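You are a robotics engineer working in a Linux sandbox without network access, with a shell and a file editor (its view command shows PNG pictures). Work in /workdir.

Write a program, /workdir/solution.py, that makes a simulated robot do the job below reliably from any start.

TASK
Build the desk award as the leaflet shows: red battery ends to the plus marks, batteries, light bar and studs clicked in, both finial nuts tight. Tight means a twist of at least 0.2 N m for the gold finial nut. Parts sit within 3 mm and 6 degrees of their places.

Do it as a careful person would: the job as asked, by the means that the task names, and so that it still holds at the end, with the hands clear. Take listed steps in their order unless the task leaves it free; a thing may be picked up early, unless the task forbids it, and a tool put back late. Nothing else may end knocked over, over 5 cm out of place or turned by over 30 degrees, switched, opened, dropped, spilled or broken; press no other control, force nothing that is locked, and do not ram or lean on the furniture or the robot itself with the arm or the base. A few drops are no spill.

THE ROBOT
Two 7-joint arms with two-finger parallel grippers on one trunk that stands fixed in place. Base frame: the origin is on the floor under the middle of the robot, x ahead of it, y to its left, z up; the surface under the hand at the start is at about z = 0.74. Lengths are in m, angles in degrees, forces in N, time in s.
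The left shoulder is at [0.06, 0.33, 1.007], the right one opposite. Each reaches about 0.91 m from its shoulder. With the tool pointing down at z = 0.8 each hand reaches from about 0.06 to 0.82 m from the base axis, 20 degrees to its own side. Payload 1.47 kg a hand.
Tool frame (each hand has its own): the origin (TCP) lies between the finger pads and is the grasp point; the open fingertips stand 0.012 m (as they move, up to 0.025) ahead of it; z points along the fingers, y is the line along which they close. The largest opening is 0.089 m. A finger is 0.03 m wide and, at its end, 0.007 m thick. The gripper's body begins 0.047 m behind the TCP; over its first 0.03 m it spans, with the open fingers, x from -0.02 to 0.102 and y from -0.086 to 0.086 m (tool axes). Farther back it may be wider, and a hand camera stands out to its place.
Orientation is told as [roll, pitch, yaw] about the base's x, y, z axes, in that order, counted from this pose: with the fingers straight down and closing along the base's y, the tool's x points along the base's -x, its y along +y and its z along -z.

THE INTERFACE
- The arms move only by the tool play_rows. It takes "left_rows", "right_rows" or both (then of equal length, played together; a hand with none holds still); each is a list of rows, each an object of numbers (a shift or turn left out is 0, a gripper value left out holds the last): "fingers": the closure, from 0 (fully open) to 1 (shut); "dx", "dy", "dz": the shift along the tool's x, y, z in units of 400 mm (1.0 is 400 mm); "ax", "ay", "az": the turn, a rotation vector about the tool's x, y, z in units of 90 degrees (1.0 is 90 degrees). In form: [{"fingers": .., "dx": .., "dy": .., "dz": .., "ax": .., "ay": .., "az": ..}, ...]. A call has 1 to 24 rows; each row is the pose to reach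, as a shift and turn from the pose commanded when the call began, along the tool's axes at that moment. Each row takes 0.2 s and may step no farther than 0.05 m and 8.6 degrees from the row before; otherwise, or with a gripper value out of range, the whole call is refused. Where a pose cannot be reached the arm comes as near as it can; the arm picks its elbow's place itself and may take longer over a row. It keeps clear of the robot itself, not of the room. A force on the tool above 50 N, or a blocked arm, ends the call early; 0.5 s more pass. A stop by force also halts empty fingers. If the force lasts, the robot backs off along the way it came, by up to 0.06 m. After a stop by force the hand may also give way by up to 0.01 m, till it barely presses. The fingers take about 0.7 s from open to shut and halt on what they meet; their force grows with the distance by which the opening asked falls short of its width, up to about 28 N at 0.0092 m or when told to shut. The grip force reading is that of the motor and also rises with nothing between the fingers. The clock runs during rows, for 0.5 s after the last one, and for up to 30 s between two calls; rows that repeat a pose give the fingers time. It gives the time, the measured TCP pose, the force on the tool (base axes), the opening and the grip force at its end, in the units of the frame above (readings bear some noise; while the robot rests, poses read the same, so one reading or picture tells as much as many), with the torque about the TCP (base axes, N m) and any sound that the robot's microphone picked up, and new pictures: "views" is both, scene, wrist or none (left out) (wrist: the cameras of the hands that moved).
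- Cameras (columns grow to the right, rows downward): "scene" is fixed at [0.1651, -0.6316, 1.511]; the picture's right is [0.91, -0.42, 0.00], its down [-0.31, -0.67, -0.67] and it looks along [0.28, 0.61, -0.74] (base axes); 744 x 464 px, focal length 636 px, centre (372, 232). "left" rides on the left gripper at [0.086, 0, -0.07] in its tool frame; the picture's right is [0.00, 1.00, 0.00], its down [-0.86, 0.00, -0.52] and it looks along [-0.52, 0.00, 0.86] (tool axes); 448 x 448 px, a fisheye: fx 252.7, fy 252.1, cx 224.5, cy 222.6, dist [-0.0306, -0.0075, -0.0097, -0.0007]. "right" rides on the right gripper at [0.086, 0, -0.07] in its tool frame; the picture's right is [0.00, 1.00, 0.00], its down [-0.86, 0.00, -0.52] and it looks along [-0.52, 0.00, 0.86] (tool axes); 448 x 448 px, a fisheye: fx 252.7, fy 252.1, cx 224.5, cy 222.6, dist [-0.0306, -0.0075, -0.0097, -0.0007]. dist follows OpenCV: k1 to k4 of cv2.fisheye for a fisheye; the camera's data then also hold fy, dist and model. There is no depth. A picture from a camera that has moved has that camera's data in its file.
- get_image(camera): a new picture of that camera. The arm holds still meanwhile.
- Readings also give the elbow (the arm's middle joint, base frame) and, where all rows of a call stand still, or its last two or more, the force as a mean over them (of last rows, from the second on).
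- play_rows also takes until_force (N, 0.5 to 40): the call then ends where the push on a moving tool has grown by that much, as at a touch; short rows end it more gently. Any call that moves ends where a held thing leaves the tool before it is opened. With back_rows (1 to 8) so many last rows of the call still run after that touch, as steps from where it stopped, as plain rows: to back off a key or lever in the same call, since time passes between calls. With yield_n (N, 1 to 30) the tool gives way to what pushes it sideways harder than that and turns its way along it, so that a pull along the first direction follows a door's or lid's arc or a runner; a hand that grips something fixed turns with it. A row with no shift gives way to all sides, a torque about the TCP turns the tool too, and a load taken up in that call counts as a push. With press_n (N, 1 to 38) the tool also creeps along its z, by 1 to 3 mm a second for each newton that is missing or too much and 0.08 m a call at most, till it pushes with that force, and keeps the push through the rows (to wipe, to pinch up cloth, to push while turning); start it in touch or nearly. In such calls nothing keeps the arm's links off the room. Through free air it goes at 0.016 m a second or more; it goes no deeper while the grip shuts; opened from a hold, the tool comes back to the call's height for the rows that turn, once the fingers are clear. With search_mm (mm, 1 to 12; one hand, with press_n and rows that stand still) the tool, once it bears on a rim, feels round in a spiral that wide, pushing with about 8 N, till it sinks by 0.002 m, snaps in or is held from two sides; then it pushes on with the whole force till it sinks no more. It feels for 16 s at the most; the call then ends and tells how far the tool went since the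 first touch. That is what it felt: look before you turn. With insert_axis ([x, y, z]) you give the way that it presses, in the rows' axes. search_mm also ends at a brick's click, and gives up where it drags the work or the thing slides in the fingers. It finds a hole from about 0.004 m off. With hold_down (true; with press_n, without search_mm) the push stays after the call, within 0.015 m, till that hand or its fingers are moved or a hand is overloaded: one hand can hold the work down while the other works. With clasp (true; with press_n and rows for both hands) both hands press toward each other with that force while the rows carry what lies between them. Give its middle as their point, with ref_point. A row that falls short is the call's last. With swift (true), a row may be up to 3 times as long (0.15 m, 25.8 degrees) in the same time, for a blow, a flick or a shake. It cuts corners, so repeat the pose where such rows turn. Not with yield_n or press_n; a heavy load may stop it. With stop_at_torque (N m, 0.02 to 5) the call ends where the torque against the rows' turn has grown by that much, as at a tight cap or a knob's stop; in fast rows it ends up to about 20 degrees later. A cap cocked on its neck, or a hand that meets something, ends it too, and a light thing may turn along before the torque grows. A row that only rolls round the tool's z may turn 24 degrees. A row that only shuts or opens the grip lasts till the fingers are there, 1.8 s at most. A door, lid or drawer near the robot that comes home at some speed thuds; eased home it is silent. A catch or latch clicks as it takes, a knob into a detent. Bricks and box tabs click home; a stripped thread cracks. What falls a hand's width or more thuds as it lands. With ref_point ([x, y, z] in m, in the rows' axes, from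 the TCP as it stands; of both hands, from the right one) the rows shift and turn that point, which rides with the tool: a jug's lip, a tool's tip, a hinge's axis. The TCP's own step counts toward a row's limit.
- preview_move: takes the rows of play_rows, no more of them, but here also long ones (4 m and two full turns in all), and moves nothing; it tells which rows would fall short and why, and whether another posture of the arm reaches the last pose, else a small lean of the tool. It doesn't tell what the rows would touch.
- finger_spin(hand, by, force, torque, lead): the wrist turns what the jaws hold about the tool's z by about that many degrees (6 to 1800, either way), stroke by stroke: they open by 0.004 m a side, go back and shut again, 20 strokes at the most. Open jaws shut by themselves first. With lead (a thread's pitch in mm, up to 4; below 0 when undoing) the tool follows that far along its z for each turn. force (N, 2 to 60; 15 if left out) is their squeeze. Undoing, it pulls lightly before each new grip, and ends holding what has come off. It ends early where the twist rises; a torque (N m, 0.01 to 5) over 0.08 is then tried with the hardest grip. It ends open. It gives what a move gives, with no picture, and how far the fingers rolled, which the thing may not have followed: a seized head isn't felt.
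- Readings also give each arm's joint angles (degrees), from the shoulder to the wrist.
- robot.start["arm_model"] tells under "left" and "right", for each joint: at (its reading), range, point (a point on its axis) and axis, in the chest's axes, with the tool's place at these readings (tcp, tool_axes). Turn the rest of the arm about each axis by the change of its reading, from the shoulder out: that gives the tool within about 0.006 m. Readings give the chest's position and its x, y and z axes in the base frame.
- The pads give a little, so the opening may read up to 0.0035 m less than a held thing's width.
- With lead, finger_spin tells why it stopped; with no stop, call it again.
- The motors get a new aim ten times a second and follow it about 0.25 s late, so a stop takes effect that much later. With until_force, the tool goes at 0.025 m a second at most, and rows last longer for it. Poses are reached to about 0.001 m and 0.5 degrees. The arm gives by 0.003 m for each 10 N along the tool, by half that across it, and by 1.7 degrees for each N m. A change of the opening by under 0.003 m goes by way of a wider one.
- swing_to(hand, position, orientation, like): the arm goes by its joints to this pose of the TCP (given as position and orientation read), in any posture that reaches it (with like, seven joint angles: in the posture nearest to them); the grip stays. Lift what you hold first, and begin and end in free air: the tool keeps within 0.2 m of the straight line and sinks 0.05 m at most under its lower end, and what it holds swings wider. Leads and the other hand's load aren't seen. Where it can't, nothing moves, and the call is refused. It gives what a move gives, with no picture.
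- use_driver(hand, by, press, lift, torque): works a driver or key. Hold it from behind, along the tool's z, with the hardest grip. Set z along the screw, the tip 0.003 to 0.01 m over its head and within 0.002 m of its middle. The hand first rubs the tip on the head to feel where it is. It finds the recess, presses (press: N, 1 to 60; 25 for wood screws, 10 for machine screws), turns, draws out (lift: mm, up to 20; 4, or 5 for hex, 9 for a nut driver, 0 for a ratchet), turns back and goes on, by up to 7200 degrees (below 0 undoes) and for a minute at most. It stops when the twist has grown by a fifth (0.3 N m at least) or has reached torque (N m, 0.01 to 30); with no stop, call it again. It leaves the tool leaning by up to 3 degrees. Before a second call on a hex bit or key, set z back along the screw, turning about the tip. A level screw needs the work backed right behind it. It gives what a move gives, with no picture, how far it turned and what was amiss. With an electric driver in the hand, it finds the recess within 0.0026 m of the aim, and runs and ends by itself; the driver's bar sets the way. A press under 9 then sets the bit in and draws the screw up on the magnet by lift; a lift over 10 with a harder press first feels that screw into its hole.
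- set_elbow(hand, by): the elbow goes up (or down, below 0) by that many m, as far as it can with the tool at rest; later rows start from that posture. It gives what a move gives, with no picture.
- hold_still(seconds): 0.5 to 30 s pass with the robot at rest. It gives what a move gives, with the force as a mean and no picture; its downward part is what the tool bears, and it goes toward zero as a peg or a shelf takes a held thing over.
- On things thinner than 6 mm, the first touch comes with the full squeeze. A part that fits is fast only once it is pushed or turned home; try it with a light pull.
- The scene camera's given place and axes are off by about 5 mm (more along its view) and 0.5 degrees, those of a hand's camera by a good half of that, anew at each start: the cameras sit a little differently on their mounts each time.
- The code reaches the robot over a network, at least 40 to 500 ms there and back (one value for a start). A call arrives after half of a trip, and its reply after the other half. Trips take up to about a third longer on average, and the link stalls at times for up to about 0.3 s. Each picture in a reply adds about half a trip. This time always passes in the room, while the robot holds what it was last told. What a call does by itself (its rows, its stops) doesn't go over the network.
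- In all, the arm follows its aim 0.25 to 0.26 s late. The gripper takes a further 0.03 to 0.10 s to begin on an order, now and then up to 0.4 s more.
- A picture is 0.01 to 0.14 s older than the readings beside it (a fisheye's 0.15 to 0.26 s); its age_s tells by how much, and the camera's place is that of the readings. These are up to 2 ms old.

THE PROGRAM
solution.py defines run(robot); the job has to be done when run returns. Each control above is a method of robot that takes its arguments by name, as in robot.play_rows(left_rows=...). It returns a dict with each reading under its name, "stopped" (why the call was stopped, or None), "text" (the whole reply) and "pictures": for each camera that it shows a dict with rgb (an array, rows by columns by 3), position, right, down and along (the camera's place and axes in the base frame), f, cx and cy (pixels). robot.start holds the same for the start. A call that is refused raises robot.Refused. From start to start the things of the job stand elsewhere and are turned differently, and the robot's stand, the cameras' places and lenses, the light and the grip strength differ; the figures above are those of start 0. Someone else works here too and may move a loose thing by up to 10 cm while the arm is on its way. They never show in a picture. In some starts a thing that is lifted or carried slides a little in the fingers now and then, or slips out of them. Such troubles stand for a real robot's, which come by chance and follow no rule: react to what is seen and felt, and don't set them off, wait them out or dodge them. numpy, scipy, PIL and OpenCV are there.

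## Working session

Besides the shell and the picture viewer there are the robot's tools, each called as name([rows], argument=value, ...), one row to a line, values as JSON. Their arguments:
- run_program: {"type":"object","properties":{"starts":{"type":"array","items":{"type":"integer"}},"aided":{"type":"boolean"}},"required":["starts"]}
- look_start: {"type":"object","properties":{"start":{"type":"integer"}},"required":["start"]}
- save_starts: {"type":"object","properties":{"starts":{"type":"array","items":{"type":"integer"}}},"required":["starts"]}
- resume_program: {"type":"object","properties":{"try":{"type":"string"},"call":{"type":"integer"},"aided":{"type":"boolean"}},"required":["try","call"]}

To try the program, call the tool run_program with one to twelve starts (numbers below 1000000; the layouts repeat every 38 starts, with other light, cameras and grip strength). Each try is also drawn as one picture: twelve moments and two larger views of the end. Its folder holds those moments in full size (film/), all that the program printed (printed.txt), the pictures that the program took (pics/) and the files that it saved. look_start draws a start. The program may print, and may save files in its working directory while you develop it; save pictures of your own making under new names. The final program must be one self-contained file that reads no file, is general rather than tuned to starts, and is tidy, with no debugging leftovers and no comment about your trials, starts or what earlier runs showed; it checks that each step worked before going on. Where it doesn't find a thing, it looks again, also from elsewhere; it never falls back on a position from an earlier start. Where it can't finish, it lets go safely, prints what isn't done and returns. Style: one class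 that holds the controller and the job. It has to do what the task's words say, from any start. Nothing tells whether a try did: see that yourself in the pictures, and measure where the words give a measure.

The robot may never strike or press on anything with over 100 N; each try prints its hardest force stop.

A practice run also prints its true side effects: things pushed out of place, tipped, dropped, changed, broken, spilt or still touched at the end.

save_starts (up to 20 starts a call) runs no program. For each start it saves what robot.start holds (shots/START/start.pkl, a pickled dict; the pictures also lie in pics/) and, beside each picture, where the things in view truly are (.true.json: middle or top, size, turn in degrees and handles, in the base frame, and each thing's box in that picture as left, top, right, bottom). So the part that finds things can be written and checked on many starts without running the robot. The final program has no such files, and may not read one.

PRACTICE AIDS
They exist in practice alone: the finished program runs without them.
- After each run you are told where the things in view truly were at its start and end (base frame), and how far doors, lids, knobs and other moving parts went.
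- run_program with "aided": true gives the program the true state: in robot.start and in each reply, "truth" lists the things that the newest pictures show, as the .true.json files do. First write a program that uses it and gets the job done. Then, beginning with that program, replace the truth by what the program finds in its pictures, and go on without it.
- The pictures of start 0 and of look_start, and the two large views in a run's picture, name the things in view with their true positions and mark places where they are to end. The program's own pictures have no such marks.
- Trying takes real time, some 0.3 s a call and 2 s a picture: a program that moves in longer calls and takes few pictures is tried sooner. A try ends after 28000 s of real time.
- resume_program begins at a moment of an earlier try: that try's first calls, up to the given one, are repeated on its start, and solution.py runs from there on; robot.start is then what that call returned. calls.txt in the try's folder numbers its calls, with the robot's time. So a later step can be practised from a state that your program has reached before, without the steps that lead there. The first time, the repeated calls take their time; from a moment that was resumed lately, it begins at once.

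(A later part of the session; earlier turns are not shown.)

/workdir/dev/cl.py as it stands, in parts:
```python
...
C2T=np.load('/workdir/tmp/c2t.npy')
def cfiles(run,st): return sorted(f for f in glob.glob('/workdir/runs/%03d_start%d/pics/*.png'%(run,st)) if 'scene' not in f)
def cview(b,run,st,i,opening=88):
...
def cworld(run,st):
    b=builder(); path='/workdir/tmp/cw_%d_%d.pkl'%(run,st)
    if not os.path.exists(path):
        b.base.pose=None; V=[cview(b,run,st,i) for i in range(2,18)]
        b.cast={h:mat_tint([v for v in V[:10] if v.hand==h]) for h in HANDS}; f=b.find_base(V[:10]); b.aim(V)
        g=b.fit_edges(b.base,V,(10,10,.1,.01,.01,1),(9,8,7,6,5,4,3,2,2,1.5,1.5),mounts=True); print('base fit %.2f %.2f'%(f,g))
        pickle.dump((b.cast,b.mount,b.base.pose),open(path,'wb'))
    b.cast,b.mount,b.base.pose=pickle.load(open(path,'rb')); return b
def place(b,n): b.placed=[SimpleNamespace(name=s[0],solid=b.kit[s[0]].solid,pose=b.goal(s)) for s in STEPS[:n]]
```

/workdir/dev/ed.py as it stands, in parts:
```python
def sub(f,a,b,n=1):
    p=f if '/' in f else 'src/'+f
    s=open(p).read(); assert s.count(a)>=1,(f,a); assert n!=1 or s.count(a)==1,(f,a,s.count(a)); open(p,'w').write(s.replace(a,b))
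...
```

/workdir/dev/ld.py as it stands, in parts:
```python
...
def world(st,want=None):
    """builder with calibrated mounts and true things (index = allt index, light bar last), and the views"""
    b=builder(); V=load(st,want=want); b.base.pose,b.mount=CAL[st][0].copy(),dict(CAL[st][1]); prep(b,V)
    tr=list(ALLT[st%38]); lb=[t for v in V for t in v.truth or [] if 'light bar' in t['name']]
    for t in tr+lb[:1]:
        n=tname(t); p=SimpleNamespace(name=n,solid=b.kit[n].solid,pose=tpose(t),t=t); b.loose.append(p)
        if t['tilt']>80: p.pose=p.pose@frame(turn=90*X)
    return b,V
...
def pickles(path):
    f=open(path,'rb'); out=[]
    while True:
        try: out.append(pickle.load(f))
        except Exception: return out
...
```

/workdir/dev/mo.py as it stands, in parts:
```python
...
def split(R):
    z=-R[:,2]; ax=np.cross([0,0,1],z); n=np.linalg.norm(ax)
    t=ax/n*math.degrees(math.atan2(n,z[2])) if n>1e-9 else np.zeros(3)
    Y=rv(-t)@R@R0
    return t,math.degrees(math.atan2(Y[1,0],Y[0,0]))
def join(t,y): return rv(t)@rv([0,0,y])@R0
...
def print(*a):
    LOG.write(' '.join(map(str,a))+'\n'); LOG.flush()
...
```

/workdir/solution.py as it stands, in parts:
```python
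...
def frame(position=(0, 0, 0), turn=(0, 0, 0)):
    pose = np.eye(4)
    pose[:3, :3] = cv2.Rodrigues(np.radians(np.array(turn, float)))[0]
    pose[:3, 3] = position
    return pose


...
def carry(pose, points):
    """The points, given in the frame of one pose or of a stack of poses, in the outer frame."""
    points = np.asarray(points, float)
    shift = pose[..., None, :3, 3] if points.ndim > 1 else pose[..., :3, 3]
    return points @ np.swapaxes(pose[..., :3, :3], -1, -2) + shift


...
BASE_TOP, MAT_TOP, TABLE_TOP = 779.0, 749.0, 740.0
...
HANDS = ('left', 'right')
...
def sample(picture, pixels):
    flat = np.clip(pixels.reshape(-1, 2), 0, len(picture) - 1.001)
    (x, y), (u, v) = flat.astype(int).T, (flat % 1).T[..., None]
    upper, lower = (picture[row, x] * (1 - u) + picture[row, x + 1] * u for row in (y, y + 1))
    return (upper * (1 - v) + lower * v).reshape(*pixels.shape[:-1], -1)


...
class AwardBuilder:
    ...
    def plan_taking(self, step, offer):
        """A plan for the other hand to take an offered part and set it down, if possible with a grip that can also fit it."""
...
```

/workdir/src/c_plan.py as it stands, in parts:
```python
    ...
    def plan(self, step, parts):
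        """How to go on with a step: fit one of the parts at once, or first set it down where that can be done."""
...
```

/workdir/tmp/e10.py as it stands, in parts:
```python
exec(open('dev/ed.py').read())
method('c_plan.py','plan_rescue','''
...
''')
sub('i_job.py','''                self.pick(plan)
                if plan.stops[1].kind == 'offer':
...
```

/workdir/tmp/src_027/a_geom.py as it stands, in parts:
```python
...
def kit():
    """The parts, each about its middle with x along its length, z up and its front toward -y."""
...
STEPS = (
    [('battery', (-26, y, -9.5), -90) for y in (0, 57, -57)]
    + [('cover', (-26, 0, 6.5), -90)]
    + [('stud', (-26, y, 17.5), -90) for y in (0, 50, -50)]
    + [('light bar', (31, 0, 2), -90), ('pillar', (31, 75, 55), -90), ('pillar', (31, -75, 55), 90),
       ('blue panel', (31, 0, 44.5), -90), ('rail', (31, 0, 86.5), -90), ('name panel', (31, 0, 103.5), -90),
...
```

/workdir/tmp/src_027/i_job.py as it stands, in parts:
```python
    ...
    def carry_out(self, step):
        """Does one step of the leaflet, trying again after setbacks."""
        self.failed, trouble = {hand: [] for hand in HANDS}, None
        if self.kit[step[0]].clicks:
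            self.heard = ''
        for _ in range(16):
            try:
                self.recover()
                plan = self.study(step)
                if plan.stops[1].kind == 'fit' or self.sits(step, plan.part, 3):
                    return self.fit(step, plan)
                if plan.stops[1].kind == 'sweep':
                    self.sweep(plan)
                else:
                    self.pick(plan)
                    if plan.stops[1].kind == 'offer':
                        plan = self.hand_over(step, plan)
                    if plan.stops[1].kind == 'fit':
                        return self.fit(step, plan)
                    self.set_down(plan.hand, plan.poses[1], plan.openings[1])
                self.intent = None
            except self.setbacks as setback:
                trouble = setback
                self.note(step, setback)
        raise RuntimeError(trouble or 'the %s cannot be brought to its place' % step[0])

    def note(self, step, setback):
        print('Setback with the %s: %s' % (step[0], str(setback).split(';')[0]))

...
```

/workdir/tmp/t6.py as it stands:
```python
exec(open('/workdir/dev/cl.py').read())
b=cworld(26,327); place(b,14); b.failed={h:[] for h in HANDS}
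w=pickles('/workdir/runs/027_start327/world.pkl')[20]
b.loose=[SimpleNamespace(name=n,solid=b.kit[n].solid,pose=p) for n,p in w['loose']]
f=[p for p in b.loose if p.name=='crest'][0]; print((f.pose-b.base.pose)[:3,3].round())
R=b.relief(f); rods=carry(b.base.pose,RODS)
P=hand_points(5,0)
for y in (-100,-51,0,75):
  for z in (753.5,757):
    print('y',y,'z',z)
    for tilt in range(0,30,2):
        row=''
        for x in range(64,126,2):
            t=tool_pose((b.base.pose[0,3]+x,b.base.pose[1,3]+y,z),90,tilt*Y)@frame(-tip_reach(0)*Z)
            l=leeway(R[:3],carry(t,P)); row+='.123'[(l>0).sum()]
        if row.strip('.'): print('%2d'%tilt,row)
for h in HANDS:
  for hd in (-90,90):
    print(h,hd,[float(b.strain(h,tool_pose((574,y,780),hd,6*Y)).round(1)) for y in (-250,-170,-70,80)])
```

```bash
cd /workdir && (timeout 250 python dev/t_gap.py "[32,64,92,96,7,15]" > tmp/p1.txt 2>&1 & timeout 250 python dev/t_gap.py "[25,49,57,79,105]" > tmp/p2.txt 2>&1; wait); cat tmp/p1.txt tmp/p2.txt; cat >> tmp/t6.py <<'E'
for i in (10,14,20,26,32,40):
    w=pickles('/workdir/runs/027_start327/world.pkl')[i]
    b.loose=[SimpleNamespace(name=n,solid=b.kit[n].solid,pose=p) for n,p in w['loose']]
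    f=[p for p in b.loose if p.name=='crest'][0]; t0=time.time(); pl=b.plan(STEPS[14],[f])
    print(i,pl and (pl.hand,pl.stops[1].kind,round(pl.cost),((pl.poses[0]@pl.grip-b.base.pose)[:3,3]).round(),((pl.poses[1]@pl.grip-b.base.pose)[:3,3]).round()),time.time()-t0)
E
timeout 200 python tmp/t6.py | tail -6
```

```text
32 nut [82, 56] bx575 NONE 3s
64 nut [88, 17] bx525 ROUGHsweep 15 w0 3s
92 nut [84, -50] bx475 ROUGHsweep 21 w0 3s
96 crest [97, -3] bx575 NONE 2s
7 name panel [94, -1] bx575 NONE 2s
15 name panel [85, 26] bx575 NONE 2s
25 crest [97, 2] bx525 NONE 2s
49 crest [87, 37] bx425 NONE 2s
57 crest [97, 44] bx425 NONE 3s
79 nut [92, -38] bx425 ROUGHsweep 16 w0 3s
105 nut [94, -31] bx475 ROUGHsweep 17 w0 3s
10 None 1.8557860851287842
14 None 1.9293076992034912
20 None 2.1913974285125732
26 None 1.9856960773468018
32 None 2.292309522628784
40 None 2.0999650955200195
```

```bash
cd /workdir && cat > tmp/e2.py <<'E'
exec(open('dev/ed.py').read())
sub('i_job.py','''        """Does one step of the leaflet, trying again after setbacks."""
        self.failed, trouble = {hand: [] for hand in HANDS}, None
''','''        """Does one step of the leaflet, trying again after setbacks for as long as there is a plan to try."""
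        self.failed, trouble, at_a_loss = {hand: [] for hand in HANDS}, None, 0
''')
sub('i_job.py','''                trouble = setback
                self.note(step, setback)
''','''                self.note(step, setback)
                trouble, at_a_loss = setback, 0 if self.intent else at_a_loss + 1
                if at_a_loss == 5:
                    break
''')
E
python tmp/e2.py && dev/mk.sh && sed -n '/def carry_out/,$p' solution.py && cat > tmp/t7.py <<'E'
# the refactored pieces give the same numbers as before
exec(open('/workdir/dev/cl.py').read())
old={}; exec(''.join(open(f).read() for f in sorted(glob.glob('/workdir/tmp/src_027/[a-y]_*.py'))),old)
r=np.random.default_rng(0); P=r.random((448,448,3)).astype(np.float32); px=r.uniform(-5,460,(30,7,2))
print('sample',np.abs(sample(P,px)-old['sample'](P,px)).max())
b=cworld(26,327); b.failed={h:[] for h in HANDS}
for n,name,side in ((8,'pillar',90*X),(10,'blue panel',90*X),(12,'name panel',90*X),(12,'name panel',-90*X),(11,'rail',180*X),(3,'cover',180*X),(14,'crest',90*X),(15,'nut',133*X),(4,'stud',180*X)):
    place(b,n); s=b.kit[name].solid; p=frame((340,220,0),25*Z)@frame(turn=side); p[2,3]=MAT_TOP-carry(p,s.corners)[:,2].min()
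    part=SimpleNamespace(name=name,solid=s,pose=p); b.loose=[part]; t0=time.time(); pl=b.plan(STEPS[n],[part])
    print(name,side,pl and (pl.hand,pl.stops[1].kind,round(pl.cost,1)),'%.0fs'%(time.time()-t0),flush=True)
    if pl and pl.stops[1].kind=='offer': t=b.plan_taking(STEPS[n],pl); print('   taking',t.cost,[x.kind for x in t.stops])
E
timeout 400 python tmp/t7.py
```

```text
1956 solution.py
    def carry_out(self, step):
        """Does one step of the leaflet, trying again after setbacks for as long as there is a plan to try."""
        self.failed, trouble, at_a_loss = {hand: [] for hand in HANDS}, None, 0
        if self.kit[step[0]].clicks:
            self.heard = ''
        for _ in range(16):
            try:
                self.recover()
                plan = self.study(step)
                if plan.stops[1].kind == 'fit' or self.sits(step, plan.part, 3):
                    return self.fit(step, plan)
                if plan.stops[1].kind == 'sweep':
                    self.sweep(plan)
                else:
                    self.pick(plan)
                    if plan.stops[1].kind == 'offer':
                        plan = self.hand_over(step, plan)
                    if plan.stops[1].kind == 'fit':
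                        return self.fit(step, plan)
                    self.set_down(plan.hand, plan.poses[1], plan.openings[1])
                self.intent = None
            except self.setbacks as setback:
                self.note(step, setback)
                trouble, at_a_loss = setback, 0 if self.intent else at_a_loss + 1
                if at_a_loss == 5:
                    break
        raise RuntimeError(trouble or 'the %s cannot be brought to its place' % step[0])

    def note(self, step, setback):
        print('Setback with the %s: %s' % (step[0], str(setback).split(';')[0]))

    def build(self):
        try:
            self.survey()
            while len(self.placed) < len(STEPS):
                self.carry_out(STEPS[len(self.placed)])
            print('The award is built.' if self.has_clicked() else 'Not done: a part has come unclicked under the others.')
        except self.setbacks as trouble:
            print('Stopped: %s. Not done: %s.' % (trouble, ', '.join(step[0] for step in STEPS[len(self.placed):])))
        for tidy_up in [self.recover] + [functools.partial(self.park, hand) for hand in HANDS]:
            try:
                tidy_up()
            except self.setbacks as trouble:
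                print('The hands are not both free and at rest: %s' % trouble)


def run(robot):
    AwardBuilder(robot).build()
sample 0.0
pillar [90.  0.  0.] ('left', 'rest', np.float64(10.9)) 1s
blue panel [90.  0.  0.] ('left', 'offer', np.float64(10.2)) 0s
   taking 4.413158060734185 ['take', 'rest', 'fit']
name panel [90.  0.  0.] ('left', 'offer', np.float64(9.1)) 1s
   taking 3.394918561567565 ['take', 'rest', 'fit']
name panel [-90.  -0.  -0.] ('left', 'offer', np.float64(10.8)) 1s
   taking 3.0949185615675643 ['take', 'rest', 'fit']
rail [180.   0.   0.] ('left', 'offer', np.float64(24.7)) 1s
   taking 2.9443612694960404 ['take', 'rest']
cover [180.   0.   0.] ('left', 'offer', np.float64(24.7)) 1s
   taking 2.9863531888069486 ['take', 'rest']
crest [90.  0.  0.] ('right', 'offer', np.float64(14.0)) 1s
   taking 3.8542693507785692 ['take', 'rest', 'fit']
nut [133.   0.   0.] ('left', 'rest', np.float64(8.0)) 1s
stud [180.   0.   0.] ('left', 'rest', np.float64(14.1)) 2s
```

run_program(starts=[328,329,330,331,332,333,334,335,336,337,338,339])

```text
start 328: the program ran to its end; ended at 1477 s after 484 calls; force stops 0; side effects: none; picture: runs/028_start328/film.png
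truly, at the start (base frame, m): maple battery cover middle [0.422, 0.325, 0.757], turned -112.0 degrees; grooved maple pillar middle [0.655, -0.21, 0.809], turned -90.0 degrees; grooved maple pillar middle [0.655, -0.28, 0.809], turned 90.0 degrees; blue play panel middle [0.649, 0.23, 0.784], turned -90.0 degrees; walnut middle rail middle [0.469, 0.155, 0.755], turned 178.0 degrees; gold name panel middle [0.669, 0.0, 0.759], turned 84.0 degrees; walnut top beam middle [0.453, -0.02, 0.756], turned -90.0 degrees; gold star crest middle [0.6, -0.35, 0.78], turned -90.0 degrees; green battery cell middle [0.458, -0.268, 0.756], turned 47.0 degrees; green battery cell middle [0.465, -0.381, 0.756], turned -156.0 degrees; green battery cell middle [0.656, -0.38, 0.756], turned 41.0 degrees; blue star stud middle [0.489, -0.477, 0.745], turned 176.0 degrees; blue star stud middle [0.545, -0.167, 0.754], turned -58.0 degrees; blue star stud middle [0.358, -0.278, 0.751], turned 148.0 degrees; gold finial nut middle [0.541, -0.227, 0.763], turned 176.0 degrees; gold finial nut middle [0.528, -0.333, 0.763], turned 110.0 degrees
truly, at the end (base frame, m): maple battery cover middle [0.55, -0.021, 0.785], turned 90.0 degrees; grooved maple pillar middle [0.607, 0.055, 0.834], turned -90.0 degrees; grooved maple pillar middle [0.607, -0.095, 0.834], turned 88.0 degrees; blue play panel middle [0.606, -0.02, 0.824], turned -90.0 degrees; walnut middle rail middle [0.607, -0.02, 0.866], turned 90.0 degrees; gold name panel middle [0.606, -0.02, 0.882], turned 90.0 degrees; walnut top beam middle [0.607, -0.021, 0.901], turned -90.0 degrees; gold star crest middle [0.607, -0.02, 0.929], turned 90.0 degrees; blue star stud middle [0.55, -0.021, 0.797], turned -162.0 degrees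; blue star stud middle [0.55, 0.029, 0.797], turned -90.0 degrees; blue star stud middle [0.55, -0.071, 0.797], turned -89.0 degrees; gold finial nut middle [0.606, -0.095, 0.922], turned -173.0 degrees; gold finial nut middle [0.607, 0.055, 0.922], turned 136.0 degrees; white light bar middle [0.607, -0.02, 0.781], turned -90.0 degrees
The award is built.

start 329: the program ran to its end; ended at 1302 s after 458 calls; force stops 0; side effects: none; picture: runs/028_start329/film.png
truly, at the start (base frame, m): maple battery cover middle [0.42, 0.28, 0.76], turned -90.0 degrees; grooved maple pillar middle [0.655, -0.16, 0.809], turned -90.0 degrees; grooved maple pillar middle [0.655, -0.23, 0.809], turned 90.0 degrees; blue play panel middle [0.649, 0.28, 0.784], turned -90.0 degrees; walnut middle rail middle [0.525, 0.311, 0.755], turned 69.0 degrees; gold name panel middle [0.751, 0.237, 0.759], turned -178.0 degrees; walnut top beam middle [0.453, 0.03, 0.756], turned -90.0 degrees; gold star crest middle [0.6, -0.3, 0.78], turned -90.0 degrees; green battery cell middle [0.484, -0.337, 0.756], turned -59.0 degrees; green battery cell middle [0.564, -0.114, 0.756], turned -1.0 degrees; green battery cell middle [0.531, -0.242, 0.756], turned -86.0 degrees; blue star stud middle [0.564, -0.333, 0.754], turned -164.0 degrees; blue star stud middle [0.612, -0.193, 0.754], turned -154.0 degrees; blue star stud middle [0.369, -0.349, 0.75], turned 110.0 degrees; gold finial nut middle [0.433, -0.16, 0.763], turned -136.0 degrees; gold finial nut middle [0.401, -0.212, 0.763], turned 116.0 degrees
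truly, at the end (base frame, m): maple battery cover middle [0.548, 0.03, 0.785], turned -90.0 degrees; grooved maple pillar middle [0.606, 0.105, 0.834], turned -92.0 degrees; grooved maple pillar middle [0.605, -0.045, 0.834], turned 91.0 degrees; blue play panel middle [0.605, 0.03, 0.824], turned -90.0 degrees; walnut middle rail middle [0.605, 0.03, 0.866], turned -90.0 degrees; walnut top beam middle [0.606, 0.03, 0.901], turned -90.0 degrees; gold star crest middle [0.605, 0.031, 0.929], turned -90.0 degrees; blue star stud middle [0.548, 0.03, 0.797], turned -163.0 degrees; blue star stud middle [0.548, -0.02, 0.797], turned 126.0 degrees; blue star stud middle [0.549, 0.08, 0.797], turned -161.0 degrees; gold finial nut middle [0.606, -0.045, 0.922], turned 139.0 degrees; gold finial nut middle [0.606, 0.105, 0.922], turned 162.0 degrees; white light bar middle [0.606, 0.03, 0.781], turned -90.0 degrees
The award is built.

start 330: the program ran to its end; ended at 1410 s after 490 calls; force stops 0; side effects: none; picture: runs/028_start330/film.png
truly, at the start (base frame, m): maple battery cover middle [0.295, 0.477, 0.757], turned 91.0 degrees; grooved maple pillar middle [0.505, -0.06, 0.809], turned -90.0 degrees; grooved maple pillar middle [0.505, -0.13, 0.809], turned 90.0 degrees; blue play panel middle [0.499, 0.38, 0.784], turned -90.0 degrees; walnut middle rail middle [0.304, 0.284, 0.755], turned -171.0 degrees; gold name panel middle [0.58, 0.258, 0.759], turned 11.0 degrees; walnut top beam middle [0.303, 0.13, 0.756], turned -90.0 degrees; gold star crest middle [0.45, -0.2, 0.78], turned -90.0 degrees; green battery cell middle [0.32, -0.272, 0.747], turned -2.0 degrees; green battery cell middle [0.227, 0.014, 0.756],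 turned -167.0 degrees; green battery cell middle [0.407, -0.029, 0.756], turned -149.0 degrees; blue star stud middle [0.439, -0.329, 0.745], turned -144.0 degrees; blue star stud middle [0.542, -0.272, 0.745], turned 125.0 degrees; blue star stud middle [0.209, 0.1, 0.752], turned 168.0 degrees; gold finial nut middle [0.234, -0.219, 0.763], turned 92.0 degrees; gold finial nut middle [0.516, 0.0, 0.763], turned 149.0 degrees
truly, at the end (base frame, m): maple battery cover middle [0.4, 0.131, 0.785], turned -90.0 degrees; grooved maple pillar middle [0.457, 0.205, 0.834], turned -90.0 degrees; grooved maple pillar middle [0.456, 0.055, 0.834], turned 90.0 degrees; blue play panel middle [0.456, 0.13, 0.824], turned -90.0 degrees; walnut middle rail middle [0.456, 0.13, 0.866], turned 90.0 degrees; gold name panel middle [0.456, 0.13, 0.882], turned -90.0 degrees; walnut top beam middle [0.456, 0.13, 0.901], turned -90.0 degrees; gold star crest middle [0.456, 0.13, 0.929], turned -90.0 degrees; blue star stud middle [0.4, 0.181, 0.797], turned -91.0 degrees; blue star stud middle [0.4, 0.131, 0.797], turned -162.0 degrees; blue star stud middle [0.4, 0.081, 0.797], turned 52.0 degrees; gold finial nut middle [0.456, 0.205, 0.922], turned 92.0 degrees; gold finial nut middle [0.456, 0.055, 0.922], turned 131.0 degrees; white light bar middle [0.456, 0.13, 0.781], turned 90.0 degrees
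The award is built.

start 331: the program ran to its end; ended at 1251 s after 471 calls; force stops 0; side effects: none; picture: runs/028_start331/film.png
truly, at the start (base frame, m): maple battery cover middle [0.27, 0.23, 0.76], turned -90.0 degrees; grooved maple pillar middle [0.505, -0.21, 0.809], turned -90.0 degrees; grooved maple pillar middle [0.505, -0.28, 0.809], turned 90.0 degrees; blue play panel middle [0.499, 0.23, 0.784], turned -90.0 degrees; walnut middle rail middle [0.355, 0.29, 0.755], turned 74.0 degrees; gold name panel middle [0.574, 0.191, 0.759], turned -54.0 degrees; walnut top beam middle [0.303, -0.02, 0.756], turned -90.0 degrees; gold star crest middle [0.45, -0.35, 0.78], turned -90.0 degrees; green battery cell middle [0.216, -0.071, 0.756], turned 95.0 degrees; green battery cell middle [0.41, -0.176, 0.756], turned 80.0 degrees; green battery cell middle [0.227, -0.31, 0.756], turned -138.0 degrees; blue star stud middle [0.518, -0.37, 0.754], turned 91.0 degrees; blue star stud middle [0.335, -0.154, 0.754], turned 98.0 degrees; blue star stud middle [0.233, -0.399, 0.75], turned -88.0 degrees; gold finial nut middle [0.403, -0.355, 0.763], turned -121.0 degrees; gold finial nut middle [0.431, -0.245, 0.763], turned 0.0 degrees
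truly, at the end (base frame, m): maple battery cover middle [0.399, -0.02, 0.785], turned -90.0 degrees; grooved maple pillar middle [0.456, 0.055, 0.834], turned -88.0 degrees; grooved maple pillar middle [0.457, -0.096, 0.834], turned 90.0 degrees; blue play panel middle [0.456, -0.019, 0.824], turned -90.0 degrees; walnut middle rail middle [0.456, -0.021, 0.866], turned -90.0 degrees; gold name panel middle [0.456, -0.02, 0.882], turned -90.0 degrees; walnut top beam middle [0.456, -0.019, 0.901], turned -90.0 degrees; gold star crest middle [0.456, -0.019, 0.929], turned 90.0 degrees; blue star stud middle [0.399, -0.02, 0.797], turned 49.0 degrees; blue star stud middle [0.399, 0.03, 0.797], turned 117.0 degrees; blue star stud middle [0.399, -0.07, 0.797], turned 128.0 degrees; gold finial nut middle [0.456, -0.095, 0.922], turned -101.0 degrees; gold finial nut middle [0.456, 0.055, 0.922], turned 16.0 degrees; white light bar middle [0.456, -0.02, 0.781], turned -90.0 degrees
The award is built.

start 332: the program ran to its end; ended at 1526 s after 575 calls; force stops 0; side effects: none; picture: runs/028_start332/film.png
truly, at the start (base frame, m): maple battery cover middle [0.314, 0.421, 0.757], turned 106.0 degrees; grooved maple pillar middle [0.555, -0.11, 0.809], turned -90.0 degrees; grooved maple pillar middle [0.555, -0.18, 0.809], turned 90.0 degrees; blue play panel middle [0.549, 0.33, 0.784], turned -90.0 degrees; walnut middle rail middle [0.435, 0.385, 0.755], turned 89.0 degrees; gold name panel middle [0.635, 0.238, 0.759], turned 93.0 degrees; walnut top beam middle [0.353, 0.08, 0.756], turned -90.0 degrees; gold star crest middle [0.5, -0.25, 0.78], turned -90.0 degrees; green battery cell middle [0.47, -0.382, 0.747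], turned 63.0 degrees; green battery cell middle [0.563, 0.03, 0.756], turned -99.0 degrees; green battery cell middle [0.418, -0.201, 0.756], turned 60.0 degrees; blue star stud middle [0.255, -0.157, 0.752], turned 90.0 degrees; blue star stud middle [0.311, -0.283, 0.754], turned -143.0 degrees; blue star stud middle [0.497, -0.121, 0.754], turned 76.0 degrees; gold finial nut middle [0.537, -0.306, 0.758], turned -59.0 degrees; gold finial nut middle [0.299, -0.02, 0.763], turned 67.0 degrees
truly, at the end (base frame, m): maple battery cover middle [0.448, 0.08, 0.785], turned -90.0 degrees; grooved maple pillar middle [0.506, 0.154, 0.834], turned -89.0 degrees; grooved maple pillar middle [0.506, 0.004, 0.834], turned 89.0 degrees; blue play panel middle [0.506, 0.08, 0.824], turned -90.0 degrees; walnut middle rail middle [0.506, 0.079, 0.866], turned -90.0 degrees; gold name panel middle [0.506, 0.079, 0.882], turned -90.0 degrees; walnut top beam middle [0.506, 0.079, 0.901], turned -90.0 degrees; gold star crest middle [0.506, 0.08, 0.929], turned -90.0 degrees; blue star stud middle [0.448, 0.03, 0.797], turned -92.0 degrees; blue star stud middle [0.448, 0.08, 0.797], turned -164.0 degrees; blue star stud middle [0.449, 0.13, 0.797], turned 126.0 degrees; gold finial nut middle [0.506, 0.004, 0.922], turned 20.0 degrees; gold finial nut middle [0.506, 0.154, 0.922], turned 73.0 degrees; white light bar middle [0.506, 0.079, 0.781], turned 90.0 degrees
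The award is built.

start 333: the program ran to its end; ended at 1255 s after 469 calls; force stops 0; side effects: none; picture: runs/028_start333/film.png
truly, at the start (base frame, m): maple battery cover middle [0.291, 0.382, 0.76], turned -102.0 degrees; grooved maple pillar middle [0.555, -0.06, 0.809], turned -90.0 degrees; grooved maple pillar middle [0.555, -0.13, 0.809], turned 90.0 degrees; blue play panel middle [0.549, 0.38, 0.784], turned -90.0 degrees; walnut middle rail middle [0.473, 0.459, 0.755], turned -133.0 degrees; gold name panel middle [0.381, 0.427, 0.759], turned -96.0 degrees; walnut top beam middle [0.353, 0.13, 0.756], turned -90.0 degrees; gold star crest middle [0.5, -0.2, 0.78], turned -90.0 degrees; green battery cell middle [0.404, -0.218, 0.756], turned 130.0 degrees; green battery cell middle [0.56, -0.205, 0.756], turned -58.0 degrees; green battery cell middle [0.273, -0.206, 0.756], turned -52.0 degrees; blue star stud middle [0.598, -0.314, 0.745], turned 24.0 degrees; blue star stud middle [0.259, 0.002, 0.751], turned 120.0 degrees; blue star stud middle [0.44, -0.037, 0.754], turned -71.0 degrees; gold finial nut middle [0.306, -0.134, 0.763], turned 171.0 degrees; gold finial nut middle [0.381, -0.112, 0.763], turned 125.0 degrees
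truly, at the end (base frame, m): maple battery cover middle [0.449, 0.129, 0.785], turned 90.0 degrees; grooved maple pillar middle [0.506, 0.204, 0.834], turned -90.0 degrees; grooved maple pillar middle [0.506, 0.054, 0.834], turned 90.0 degrees; blue play panel middle [0.506, 0.13, 0.824], turned -90.0 degrees; walnut middle rail middle [0.506, 0.13, 0.866], turned 90.0 degrees; gold name panel middle [0.506, 0.13, 0.882], turned 90.0 degrees; walnut top beam middle [0.507, 0.129, 0.901], turned -90.0 degrees; gold star crest middle [0.507, 0.129, 0.929], turned -90.0 degrees; blue star stud middle [0.449, 0.079, 0.797], turned -18.0 degrees; blue star stud middle [0.449, 0.179, 0.797], turned -86.0 degrees; blue star stud middle [0.449, 0.129, 0.797], turned -90.0 degrees; gold finial nut middle [0.506, 0.054, 0.922], turned 155.0 degrees; gold finial nut middle [0.506, 0.204, 0.922], turned 166.0 degrees; white light bar middle [0.506, 0.129, 0.781], turned -90.0 degrees
The award is built.

start 334: the program ran to its end; ended at 1464 s after 599 calls; force stops 0; side effects: none; picture: runs/028_start334/film.png
truly, at the start (base frame, m): maple battery cover middle [0.356, 0.327, 0.757], turned -94.0 degrees; grooved maple pillar middle [0.505, -0.21, 0.809], turned -90.0 degrees; grooved maple pillar middle [0.505, -0.28, 0.809], turned 90.0 degrees; blue play panel middle [0.499, 0.23, 0.784], turned -90.0 degrees; walnut middle rail middle [0.578, 0.283, 0.755], turned -148.0 degrees; gold name panel middle [0.281, 0.325, 0.759], turned -77.0 degrees; walnut top beam middle [0.303, -0.02, 0.756], turned -90.0 degrees; gold star crest middle [0.45, -0.35, 0.78], turned -90.0 degrees; green battery cell middle [0.39, -0.367, 0.756],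 turned -52.0 degrees; green battery cell middle [0.302, -0.172, 0.756], turned 100.0 degrees; green battery cell middle [0.37, -0.438, 0.747], turned -1.0 degrees; blue star stud middle [0.424, -0.233, 0.754], turned -98.0 degrees; blue star stud middle [0.512, -0.4, 0.752], turned -157.0 degrees; blue star stud middle [0.244, -0.114, 0.754], turned 43.0 degrees; gold finial nut middle [0.246, -0.357, 0.763], turned 108.0 degrees; gold finial nut middle [0.253, -0.213, 0.763], turned -61.0 degrees
truly, at the end (base frame, m): maple battery cover middle [0.399, -0.02, 0.785], turned 90.0 degrees; grooved maple pillar middle [0.455, 0.055, 0.834], turned -91.0 degrees; grooved maple pillar middle [0.456, -0.094, 0.834], turned 90.0 degrees; blue play panel middle [0.455, -0.02, 0.824], turned -90.0 degrees; walnut middle rail middle [0.455, -0.02, 0.866], turned 90.0 degrees; walnut top beam middle [0.456, -0.019, 0.901], turned -90.0 degrees; gold star crest middle [0.456, -0.019, 0.929], turned 90.0 degrees; blue star stud middle [0.399, 0.03, 0.797], turned -90.0 degrees; blue star stud middle [0.399, -0.07, 0.797], turned -162.0 degrees; blue star stud middle [0.399, -0.02, 0.797], turned -19.0 degrees; gold finial nut middle [0.456, -0.095, 0.922], turned 145.0 degrees; gold finial nut middle [0.456, 0.055, 0.922], turned -82.0 degrees; white light bar middle [0.456, -0.02, 0.781], turned -90.0 degrees
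The award is built.

start 335: the program ran to its end; ended at 1468 s after 499 calls; force stops 0; side effects: none; picture: runs/028_start335/film.png
truly, at the start (base frame, m): maple battery cover middle [0.27, 0.28, 0.76], turned -90.0 degrees; grooved maple pillar middle [0.505, -0.16, 0.809], turned -90.0 degrees; grooved maple pillar middle [0.505, -0.23, 0.809], turned 90.0 degrees; blue play panel middle [0.499, 0.28, 0.784], turned -90.0 degrees; walnut middle rail middle [0.334, 0.345, 0.755], turned -100.0 degrees; gold name panel middle [0.557, 0.339, 0.759], turned -77.0 degrees; walnut top beam middle [0.303, 0.03, 0.756], turned -90.0 degrees; gold star crest middle [0.45, -0.3, 0.78], turned -90.0 degrees; green battery cell middle [0.376, -0.219, 0.756], turned -48.0 degrees; green battery cell middle [0.514, -0.301, 0.756], turned -100.0 degrees; green battery cell middle [0.357, -0.316, 0.756], turned -105.0 degrees; blue star stud middle [0.357, -0.131, 0.754], turned 23.0 degrees; blue star stud middle [0.318, -0.218, 0.754], turned -18.0 degrees; blue star stud middle [0.534, -0.37, 0.745], turned 134.0 degrees; gold finial nut middle [0.238, -0.377, 0.754], turned 28.0 degrees; gold finial nut middle [0.247, 0.0, 0.763], turned 27.0 degrees
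truly, at the end (base frame, m): maple battery cover middle [0.399, 0.03, 0.785], turned -90.0 degrees; grooved maple pillar middle [0.457, 0.105, 0.834], turned -88.0 degrees; grooved maple pillar middle [0.457, -0.045, 0.834], turned 90.0 degrees; blue play panel middle [0.456, 0.03, 0.824], turned -90.0 degrees; walnut middle rail middle [0.457, 0.029, 0.866], turned 90.0 degrees; walnut top beam middle [0.456, 0.029, 0.901], turned -90.0 degrees; gold star crest middle [0.456, 0.029, 0.929], turned -90.0 degrees; blue star stud middle [0.399, -0.02, 0.797], turned 50.0 degrees; blue star stud middle [0.399, 0.03, 0.797], turned -161.0 degrees; gold finial nut middle [0.456, -0.045, 0.922], turned 96.0 degrees; gold finial nut middle [0.456, 0.105, 0.922], turned 36.0 degrees; white light bar middle [0.456, 0.03, 0.781], turned -90.0 degrees
Setback with the stud: the stud is not between the fingers
The award is built.

start 336: the program ran to its end; ended at 1556 s after 554 calls; force stops 0; side effects: none; picture: runs/028_start336/film.png
truly, at the start (base frame, m): maple battery cover middle [0.378, 0.222, 0.76], turned 86.0 degrees; grooved maple pillar middle [0.655, -0.16, 0.809], turned -90.0 degrees; grooved maple pillar middle [0.655, -0.23, 0.809], turned 90.0 degrees; blue play panel middle [0.649, 0.28, 0.784], turned -90.0 degrees; walnut middle rail middle [0.515, 0.28, 0.755], turned -90.0 degrees; gold name panel middle [0.556, 0.19, 0.759], turned -177.0 degrees; walnut top beam middle [0.453, 0.03, 0.756], turned -90.0 degrees; gold star crest middle [0.6, -0.3, 0.78], turned -90.0 degrees; green battery cell middle [0.497, -0.324, 0.756], turned 121.0 degrees; green battery cell middle [0.587, -0.154, 0.756], turned -60.0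 degrees; green battery cell middle [0.595, -0.224, 0.756], turned 175.0 degrees; blue star stud middle [0.421, -0.299, 0.754], turned -6.0 degrees; blue star stud middle [0.406, -0.397, 0.745], turned 82.0 degrees; blue star stud middle [0.422, -0.252, 0.754], turned 2.0 degrees; gold finial nut middle [0.52, -0.4, 0.754], turned 153.0 degrees; gold finial nut middle [0.352, -0.273, 0.758], turned -102.0 degrees
truly, at the end (base frame, m): maple battery cover middle [0.549, 0.03, 0.785], turned 90.0 degrees; grooved maple pillar middle [0.607, 0.105, 0.834], turned -92.0 degrees; grooved maple pillar middle [0.606, -0.045, 0.834], turned 90.0 degrees; blue play panel middle [0.605, 0.029, 0.824], turned -90.0 degrees; walnut middle rail middle [0.606, 0.029, 0.866], turned -90.0 degrees; walnut top beam middle [0.607, 0.03, 0.901], turned -90.0 degrees; gold star crest middle [0.607, 0.03, 0.929], turned -90.0 degrees; blue star stud middle [0.549, -0.02, 0.797], turned 126.0 degrees; blue star stud middle [0.549, 0.03, 0.797], turned 126.0 degrees; blue star stud middle [0.549, 0.08, 0.797], turned -18.0 degrees; gold finial nut middle [0.607, 0.105, 0.922], turned 175.0 degrees; gold finial nut middle [0.606, -0.045, 0.922], turned -93.0 degrees; white light bar middle [0.606, 0.03, 0.781], turned -90.0 degrees
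Setback with the battery: no way is seen to take the battery
The award is built.

start 337: the program ran to its end; ended at 1238 s after 427 calls; force stops 0; side effects: none; picture: runs/028_start337/film.png
truly, at the start (base frame, m): maple battery cover middle [0.42, 0.318, 0.76], turned 117.0 degrees; grooved maple pillar middle [0.655, -0.16, 0.809], turned -90.0 degrees; grooved maple pillar middle [0.655, -0.23, 0.809], turned 90.0 degrees; blue play panel middle [0.649, 0.28, 0.784], turned -90.0 degrees; walnut middle rail middle [0.538, 0.34, 0.755], turned -85.0 degrees; gold name panel middle [0.58, 0.28, 0.759], turned -90.0 degrees; walnut top beam middle [0.453, 0.03, 0.756], turned -90.0 degrees; gold star crest middle [0.6, -0.3, 0.78], turned -90.0 degrees; green battery cell middle [0.456, -0.163, 0.756], turned 1.0 degrees; green battery cell middle [0.505, -0.388, 0.747], turned -45.0 degrees; green battery cell middle [0.404, -0.313, 0.756], turned -130.0 degrees; blue star stud middle [0.358, -0.169, 0.751], turned -74.0 degrees; blue star stud middle [0.512, -0.332, 0.754], turned -165.0 degrees; blue star stud middle [0.441, -0.216, 0.754], turned -4.0 degrees; gold finial nut middle [0.651, -0.279, 0.763], turned 9.0 degrees; gold finial nut middle [0.534, -0.169, 0.763], turned -45.0 degrees
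truly, at the end (base frame, m): maple battery cover middle [0.549, 0.03, 0.785], turned 90.0 degrees; grooved maple pillar middle [0.606, 0.105, 0.834], turned -90.0 degrees; grooved maple pillar middle [0.606, -0.045, 0.834], turned 90.0 degrees; blue play panel middle [0.606, 0.03, 0.824], turned -90.0 degrees; walnut middle rail middle [0.607, 0.03, 0.866], turned 90.0 degrees; gold name panel middle [0.606, 0.03, 0.882], turned -90.0 degrees; walnut top beam middle [0.606, 0.03, 0.901], turned -90.0 degrees; gold star crest middle [0.607, 0.03, 0.929], turned -90.0 degrees; gold finial nut middle [0.606, 0.105, 0.922], turned -98.0 degrees; white light bar middle [0.606, 0.03, 0.781], turned 90.0 degrees
The award is built.

start 338: the program ran to its end; ended at 3309 s after 1152 calls; force stops 1, the hardest at 54 N; side effects: award plinth tipped; award rail on the floor; award panel is still touched; picture: runs/028_start338/film.png
truly, at the start (base frame, m): maple battery cover middle [0.27, 0.33, 0.76], turned -90.0 degrees; grooved maple pillar middle [0.505, -0.11, 0.809], turned -90.0 degrees; grooved maple pillar middle [0.505, -0.18, 0.809], turned 90.0 degrees; blue play panel middle [0.499, 0.33, 0.784], turned -90.0 degrees; walnut middle rail middle [0.367, 0.416, 0.755], turned 110.0 degrees; gold name panel middle [0.585, 0.189, 0.759], turned 17.0 degrees; walnut top beam middle [0.303, 0.08, 0.756], turned -90.0 degrees; gold star crest middle [0.45, -0.25, 0.78], turned -90.0 degrees; green battery cell middle [0.407, -0.348, 0.747], turned -11.0 degrees; green battery cell middle [0.542, -0.333, 0.747], turned 170.0 degrees; green battery cell middle [0.359, -0.328, 0.747], turned 152.0 degrees; blue star stud middle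 [0.203, -0.176, 0.745], turned 146.0 degrees; blue star stud middle [0.247, -0.032, 0.754], turned -16.0 degrees; blue star stud middle [0.27, -0.116, 0.754], turned -112.0 degrees; gold finial nut middle [0.28, -0.254, 0.763], turned -89.0 degrees; gold finial nut middle [0.404, -0.157, 0.763], turned 138.0 degrees
truly, at the end (base frame, m): maple battery cover middle [0.362, 0.085, 0.766], turned -98.0 degrees; grooved maple pillar middle [0.29, 0.173, 0.838], turned 89.0 degrees; grooved maple pillar middle [0.24, 0.025, 0.762], turned -178.0 degrees; blue play panel middle [0.18, 0.138, 0.744], turned -90.0 degrees; walnut middle rail middle [0.256, 0.172, 0.008], turned 21.0 degrees; gold name panel middle [0.241, 0.107, 0.752], turned -100.0 degrees; walnut top beam middle [0.475, 0.082, 0.768], turned 86.0 degrees; gold star crest middle [0.45, -0.25, 0.78], turned -90.0 degrees; green battery cell middle [0.424, 0.015, 0.783], turned -100.0 degrees; gold finial nut middle [0.28, -0.254, 0.763], turned -89.0 degrees; gold finial nut middle [0.404, -0.157, 0.763], turned 138.0 degrees; white light bar middle [0.423, 0.073, 0.84], turned -100.0 degrees
Setback with the cover: stopped in row 7 (left hand): the held thing left the tool
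Setback with the beam: the beam does not go in
Setback with the beam: the beam does not go in
Setback with the beam: the beam does not go in
Setback with the beam: the beam does not go in
Setback with the beam: the beam does not go in
Setback with the beam: stopped in row 4 (right hand): the held thing left the tool
Setback with the beam: the beam does not go in
Setback with the beam: stopped in row 20 (left hand): the force on the tool passed its limit at 54 N (the readings are from after the stop)
Setback with the beam: the beam does not sit in its place
Setback with the beam: the beam is not between the fingers
Setback with the beam: no way is seen to take the beam
Setback with the beam: no beam is to be seen
Setback with the beam: no beam is to be seen
Setback with the beam: no beam is to be seen
Setback with the beam: no beam is to be seen
Setback with the beam: no beam is to be seen
Stopped: no beam is to be seen. Not done: beam, crest, nut, nut.

start 339: the program ran to its end; ended at 1443 s after 493 calls; force stops 0; side effects: none; picture: runs/028_start339/film.png
truly, at the start (base frame, m): maple battery cover middle [0.27, 0.33, 0.76], turned -90.0 degrees; grooved maple pillar middle [0.505, -0.11, 0.809], turned -90.0 degrees; grooved maple pillar middle [0.505, -0.18, 0.809], turned 90.0 degrees; blue play panel middle [0.499, 0.33, 0.784], turned -90.0 degrees; walnut middle rail middle [0.573, 0.259, 0.755], turned 97.0 degrees; gold name panel middle [0.4, 0.393, 0.759], turned 94.0 degrees; walnut top beam middle [0.277, 0.02, 0.756], turned -130.0 degrees; gold star crest middle [0.45, -0.25, 0.78], turned -90.0 degrees; green battery cell middle [0.212, 0.188, 0.755], turned 170.0 degrees; green battery cell middle [0.486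, -0.358, 0.747], turned -102.0 degrees; green battery cell middle [0.391, -0.245, 0.756], turned -91.0 degrees; blue star stud middle [0.491, -0.258, 0.754], turned 72.0 degrees; blue star stud middle [0.198, -0.098, 0.745], turned -112.0 degrees; blue star stud middle [0.337, -0.366, 0.745], turned 176.0 degrees; gold finial nut middle [0.229, -0.222, 0.763], turned 101.0 degrees; gold finial nut middle [0.289, -0.217, 0.763], turned -15.0 degrees
truly, at the end (base frame, m): maple battery cover middle [0.398, 0.08, 0.785], turned -90.0 degrees; grooved maple pillar middle [0.456, 0.155, 0.834], turned -90.0 degrees; grooved maple pillar middle [0.456, 0.004, 0.834], turned 90.0 degrees; blue play panel middle [0.455, 0.079, 0.824], turned -90.0 degrees; walnut middle rail middle [0.456, 0.08, 0.866], turned -90.0 degrees; walnut top beam middle [0.456, 0.079, 0.901], turned -90.0 degrees; gold star crest middle [0.457, 0.078, 0.929], turned -90.0 degrees; blue star stud middle [0.398, 0.13, 0.797], turned -80.0 degrees; blue star stud middle [0.398, 0.03, 0.797], turned -89.0 degrees; blue star stud middle [0.398, 0.08, 0.797], turned -83.0 degrees; gold finial nut middle [0.455, 0.004, 0.922], turned 94.0 degrees; gold finial nut middle [0.455, 0.154, 0.922], turned -4.0 degrees; white light bar middle [0.455, 0.079, 0.781], turned 90.0 degrees
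Setback with the rail: stopped in row 11 (left hand): the held thing left the tool
Setback with the name panel: stopped in row 8 (left hand): the held thing left the tool
The award is built.
```

View /workdir/runs/028_start338/film.png

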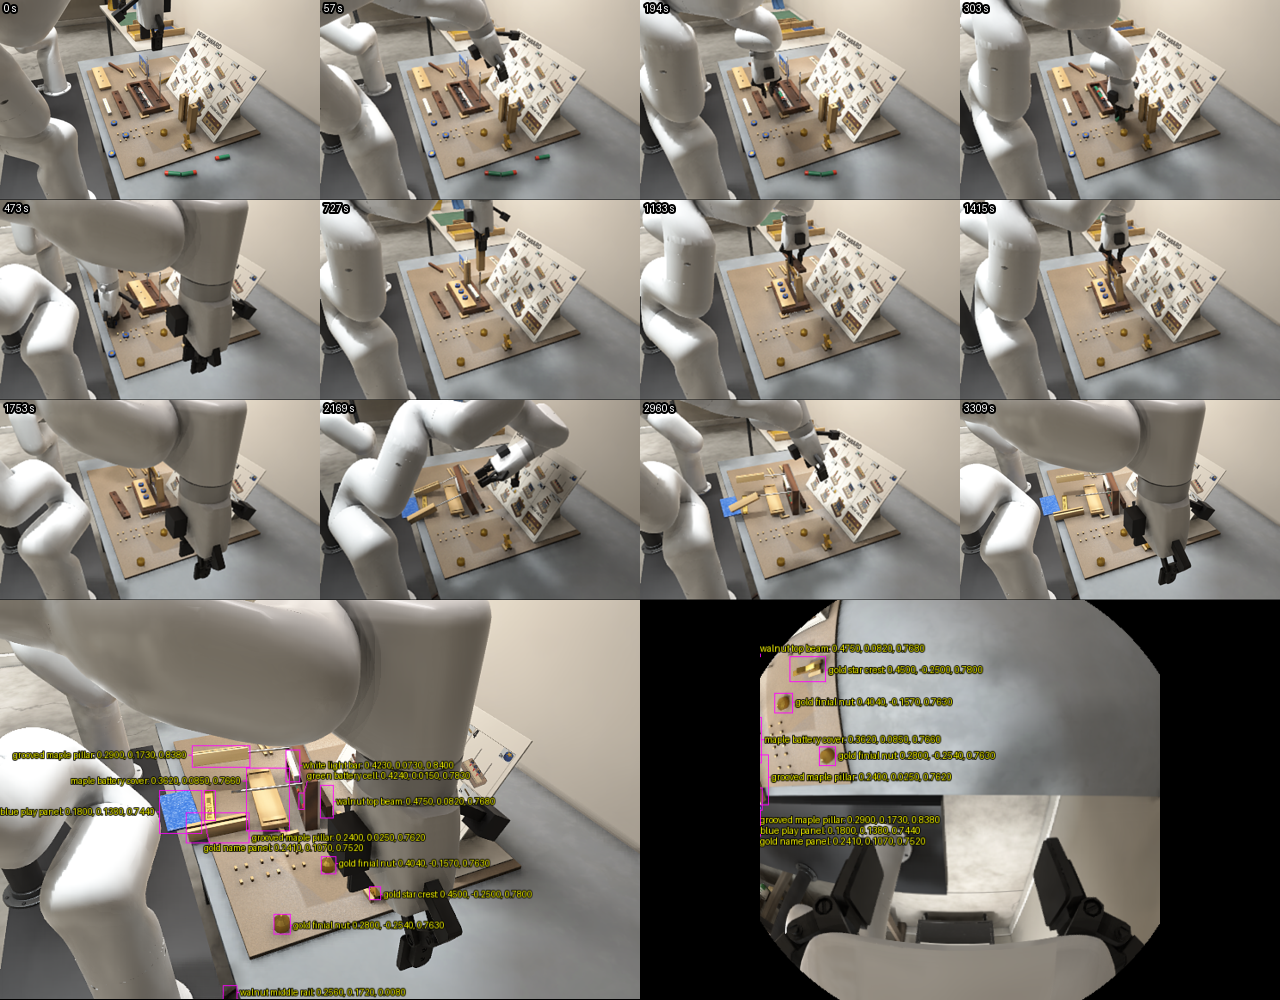

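```bash
cd /workdir; cat dev/pics.py; ls runs/028_start338/pics/*.png | wc -l; ls runs/028_start338/pics/*.png | sed 's/.*\///' | tr '\n' ' ' | cut -c1-200; cp solution.py tmp/solution_028.py; cp -r src tmp/src_028; head -c 700 runs/028_start338/pics/130_*.json
```

```text
# pics.py run start from to [cols size]: contact sheet of a clean run's pictures
import sys,glob,cv2,numpy as np
run,st,a,b=map(int,sys.argv[1:5]); cols,size=(int(x) for x in sys.argv[5:7]) if len(sys.argv)>5 else (6,300)
F=sorted(f for f in glob.glob('/workdir/runs/%03d_start%d/pics/*.png'%(run,st)) if 'scene' not in f); print(len(F))
ims=[cv2.putText(cv2.resize(cv2.imread(f),(size,size),interpolation=cv2.INTER_AREA),'%d %s'%(i,f.split('/')[-1][:-4]),(3,13),0,.45,(0,255,255)) for i,f in list(enumerate(F))[a:b or None]]
ims+=[ims[0]*0]*(-len(ims)%cols); cv2.imwrite('/workdir/tmp/a.png',np.vstack([np.hstack(ims[i:i+cols]) for i in range(0,len(ims),cols)]))
381
000_left.png 000_right.png 000_scene.png 008_left.png 009_left.png 011_left.png 012_left.png 016_left.png 022_right.png 023_right.png 025_right.png 026_right.png 028_right.png 029_right.png 033_right.
{"position": [0.4568, -0.2841, 0.8981], "right": [-0.1868, -0.9824, -0.0008], "down": [-0.8397, 0.1592, 0.5193], "along": [-0.51, 0.0977, -0.8546], "f": 252.7, "cx": 224.5, "cy": 222.6, "fy": 252.1, "dist": [-0.0306, -0.0075, -0.0097, -0.0007], "model": "fisheye", "age_s": 0.235}
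```

```bash
cd /workdir && python - <<'E'
import glob
F=sorted(f for f in glob.glob('/workdir/runs/028_start338/pics/*.png') if 'scene' not in f)
F=sorted(F,key=lambda f:int(f.split('/')[-1].split('_')[0]))
T={int(l.split()[0]):l.split()[1] for l in open('/workdir/runs/028_start338/calls.txt') if l.split()[0].isdigit()}
print(' '.join('%d:%s@%s'%(i,f.split('/')[-1][:-4].replace('_left','L').replace('_right','R'),T.get(int(f.split('/')[-1].split('_')[0]),'').split('.')[0]) for i,f in enumerate(F) if 125<=i<260))
E
sed -i "s/if 'scene' not in f); print/if 'scene' not in f); F.sort(key=lambda f:int(f.split('\/')[-1].split('_')[0])); print/" dev/pics.py
sed -i "s/def cfiles(run,st): return sorted(f for f in glob.glob('\/workdir\/runs\/%03d_start%d\/pics\/\*.png'%(run,st)) if 'scene' not in f)/def cfiles(run,st): return sorted(sorted(f for f in glob.glob('\/workdir\/runs\/%03d_start%d\/pics\/*.png'%(run,st)) if 'scene' not in f),key=lambda f:int(f.split('\/')[-1].split('_')[0]))/" dev/cl.py; grep -c "key=lambda" dev/cl.py dev/pics.py; python dev/pics.py 28 338 132 156 6 260
```

```text
125:439L@1034 126:447L@1049 127:449L@1051 128:463L@1133 129:471L@1154 130:479L@1181 131:480L@1182 132:484L@1198 133:488R@1204 134:489R@1205 135:493R@1213 136:495R@1215 137:508R@1291 138:519R@1341 139:527R@1373 140:528R@1375 141:530R@1379 142:534L@1385 143:536L@1389 144:543L@1415 145:545L@1434 146:557L@1482 147:571L@1535 148:577L@1554 149:578L@1561 150:579L@1562 151:581R@1569 152:584R@1576 153:589R@1589 154:593R@1595 155:607R@1656 156:622R@1727 157:630R@1749 158:631R@1753 159:634R@1769 160:640L@1780 161:643L@1784 162:651L@1798 163:654L@1805 164:667L@1845 165:682L@1915 166:688L@1952 167:689L@1955 168:690L@1957 169:693R@1961 170:696R@1967 171:705R@1995 172:716L@2020 173:717L@2021 174:718L@2023 175:721L@2027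 176:722L@2033 177:727L@2039 178:730L@2045 179:740L@2075 180:751L@2127 181:759L@2154 182:760L@2156 183:762R@2169 184:765R@2181 185:771L@2207 186:772L@2208 187:780L@2229 188:785L@2246 189:792L@2267 190:793L@2268 191:794L@2270 192:799L@2286 193:800L@2291 194:803L@2311 195:807R@2324 196:808R@2325 197:810L@2330 198:811L@2332 199:812L@2335 200:813L@2338 201:814L@2343 202:818R@2358 203:819R@2361 204:820R@2364 205:821R@2365 206:824R@2376 207:825R@2377 208:827R@2384 209:829R@2389 210:830R@2393 211:833R@2399 212:837L@2417 213:838L@2420 214:844L@2438 215:847L@2444 216:848L@2446 217:849L@2448 218:855R@2465 219:858R@2473 220:865L@2506 221:866L@2508 222:868L@2513 223:871L@2525 224:874L@2533 225:877L@2539 226:878L@2541 227:882R@2553 228:883R@2557 229:884R@2558 230:885R@2560 231:888R@2567 232:891R@2580 233:892R@2581 234:895R@2590 235:898R@2595 236:901R@2602 237:902R@2603 238:903R@2605 239:904R@2610 240:906R@2617 241:907R@2620 242:910R@2626 243:911R@2631 244:914R@2642 245:920L@2655 246:921L@2660 247:922L@2662 248:923L@2666 249:924L@2669 250:925L@2670 251:926L@2674 252:927L@2675 253:930L@2683 254:933L@2690 255:934L@2695 256:935L@2696 257:936L@2698 258:939L@2706 259:946R@2724
dev/cl.py:1
dev/pics.py:1
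380
```

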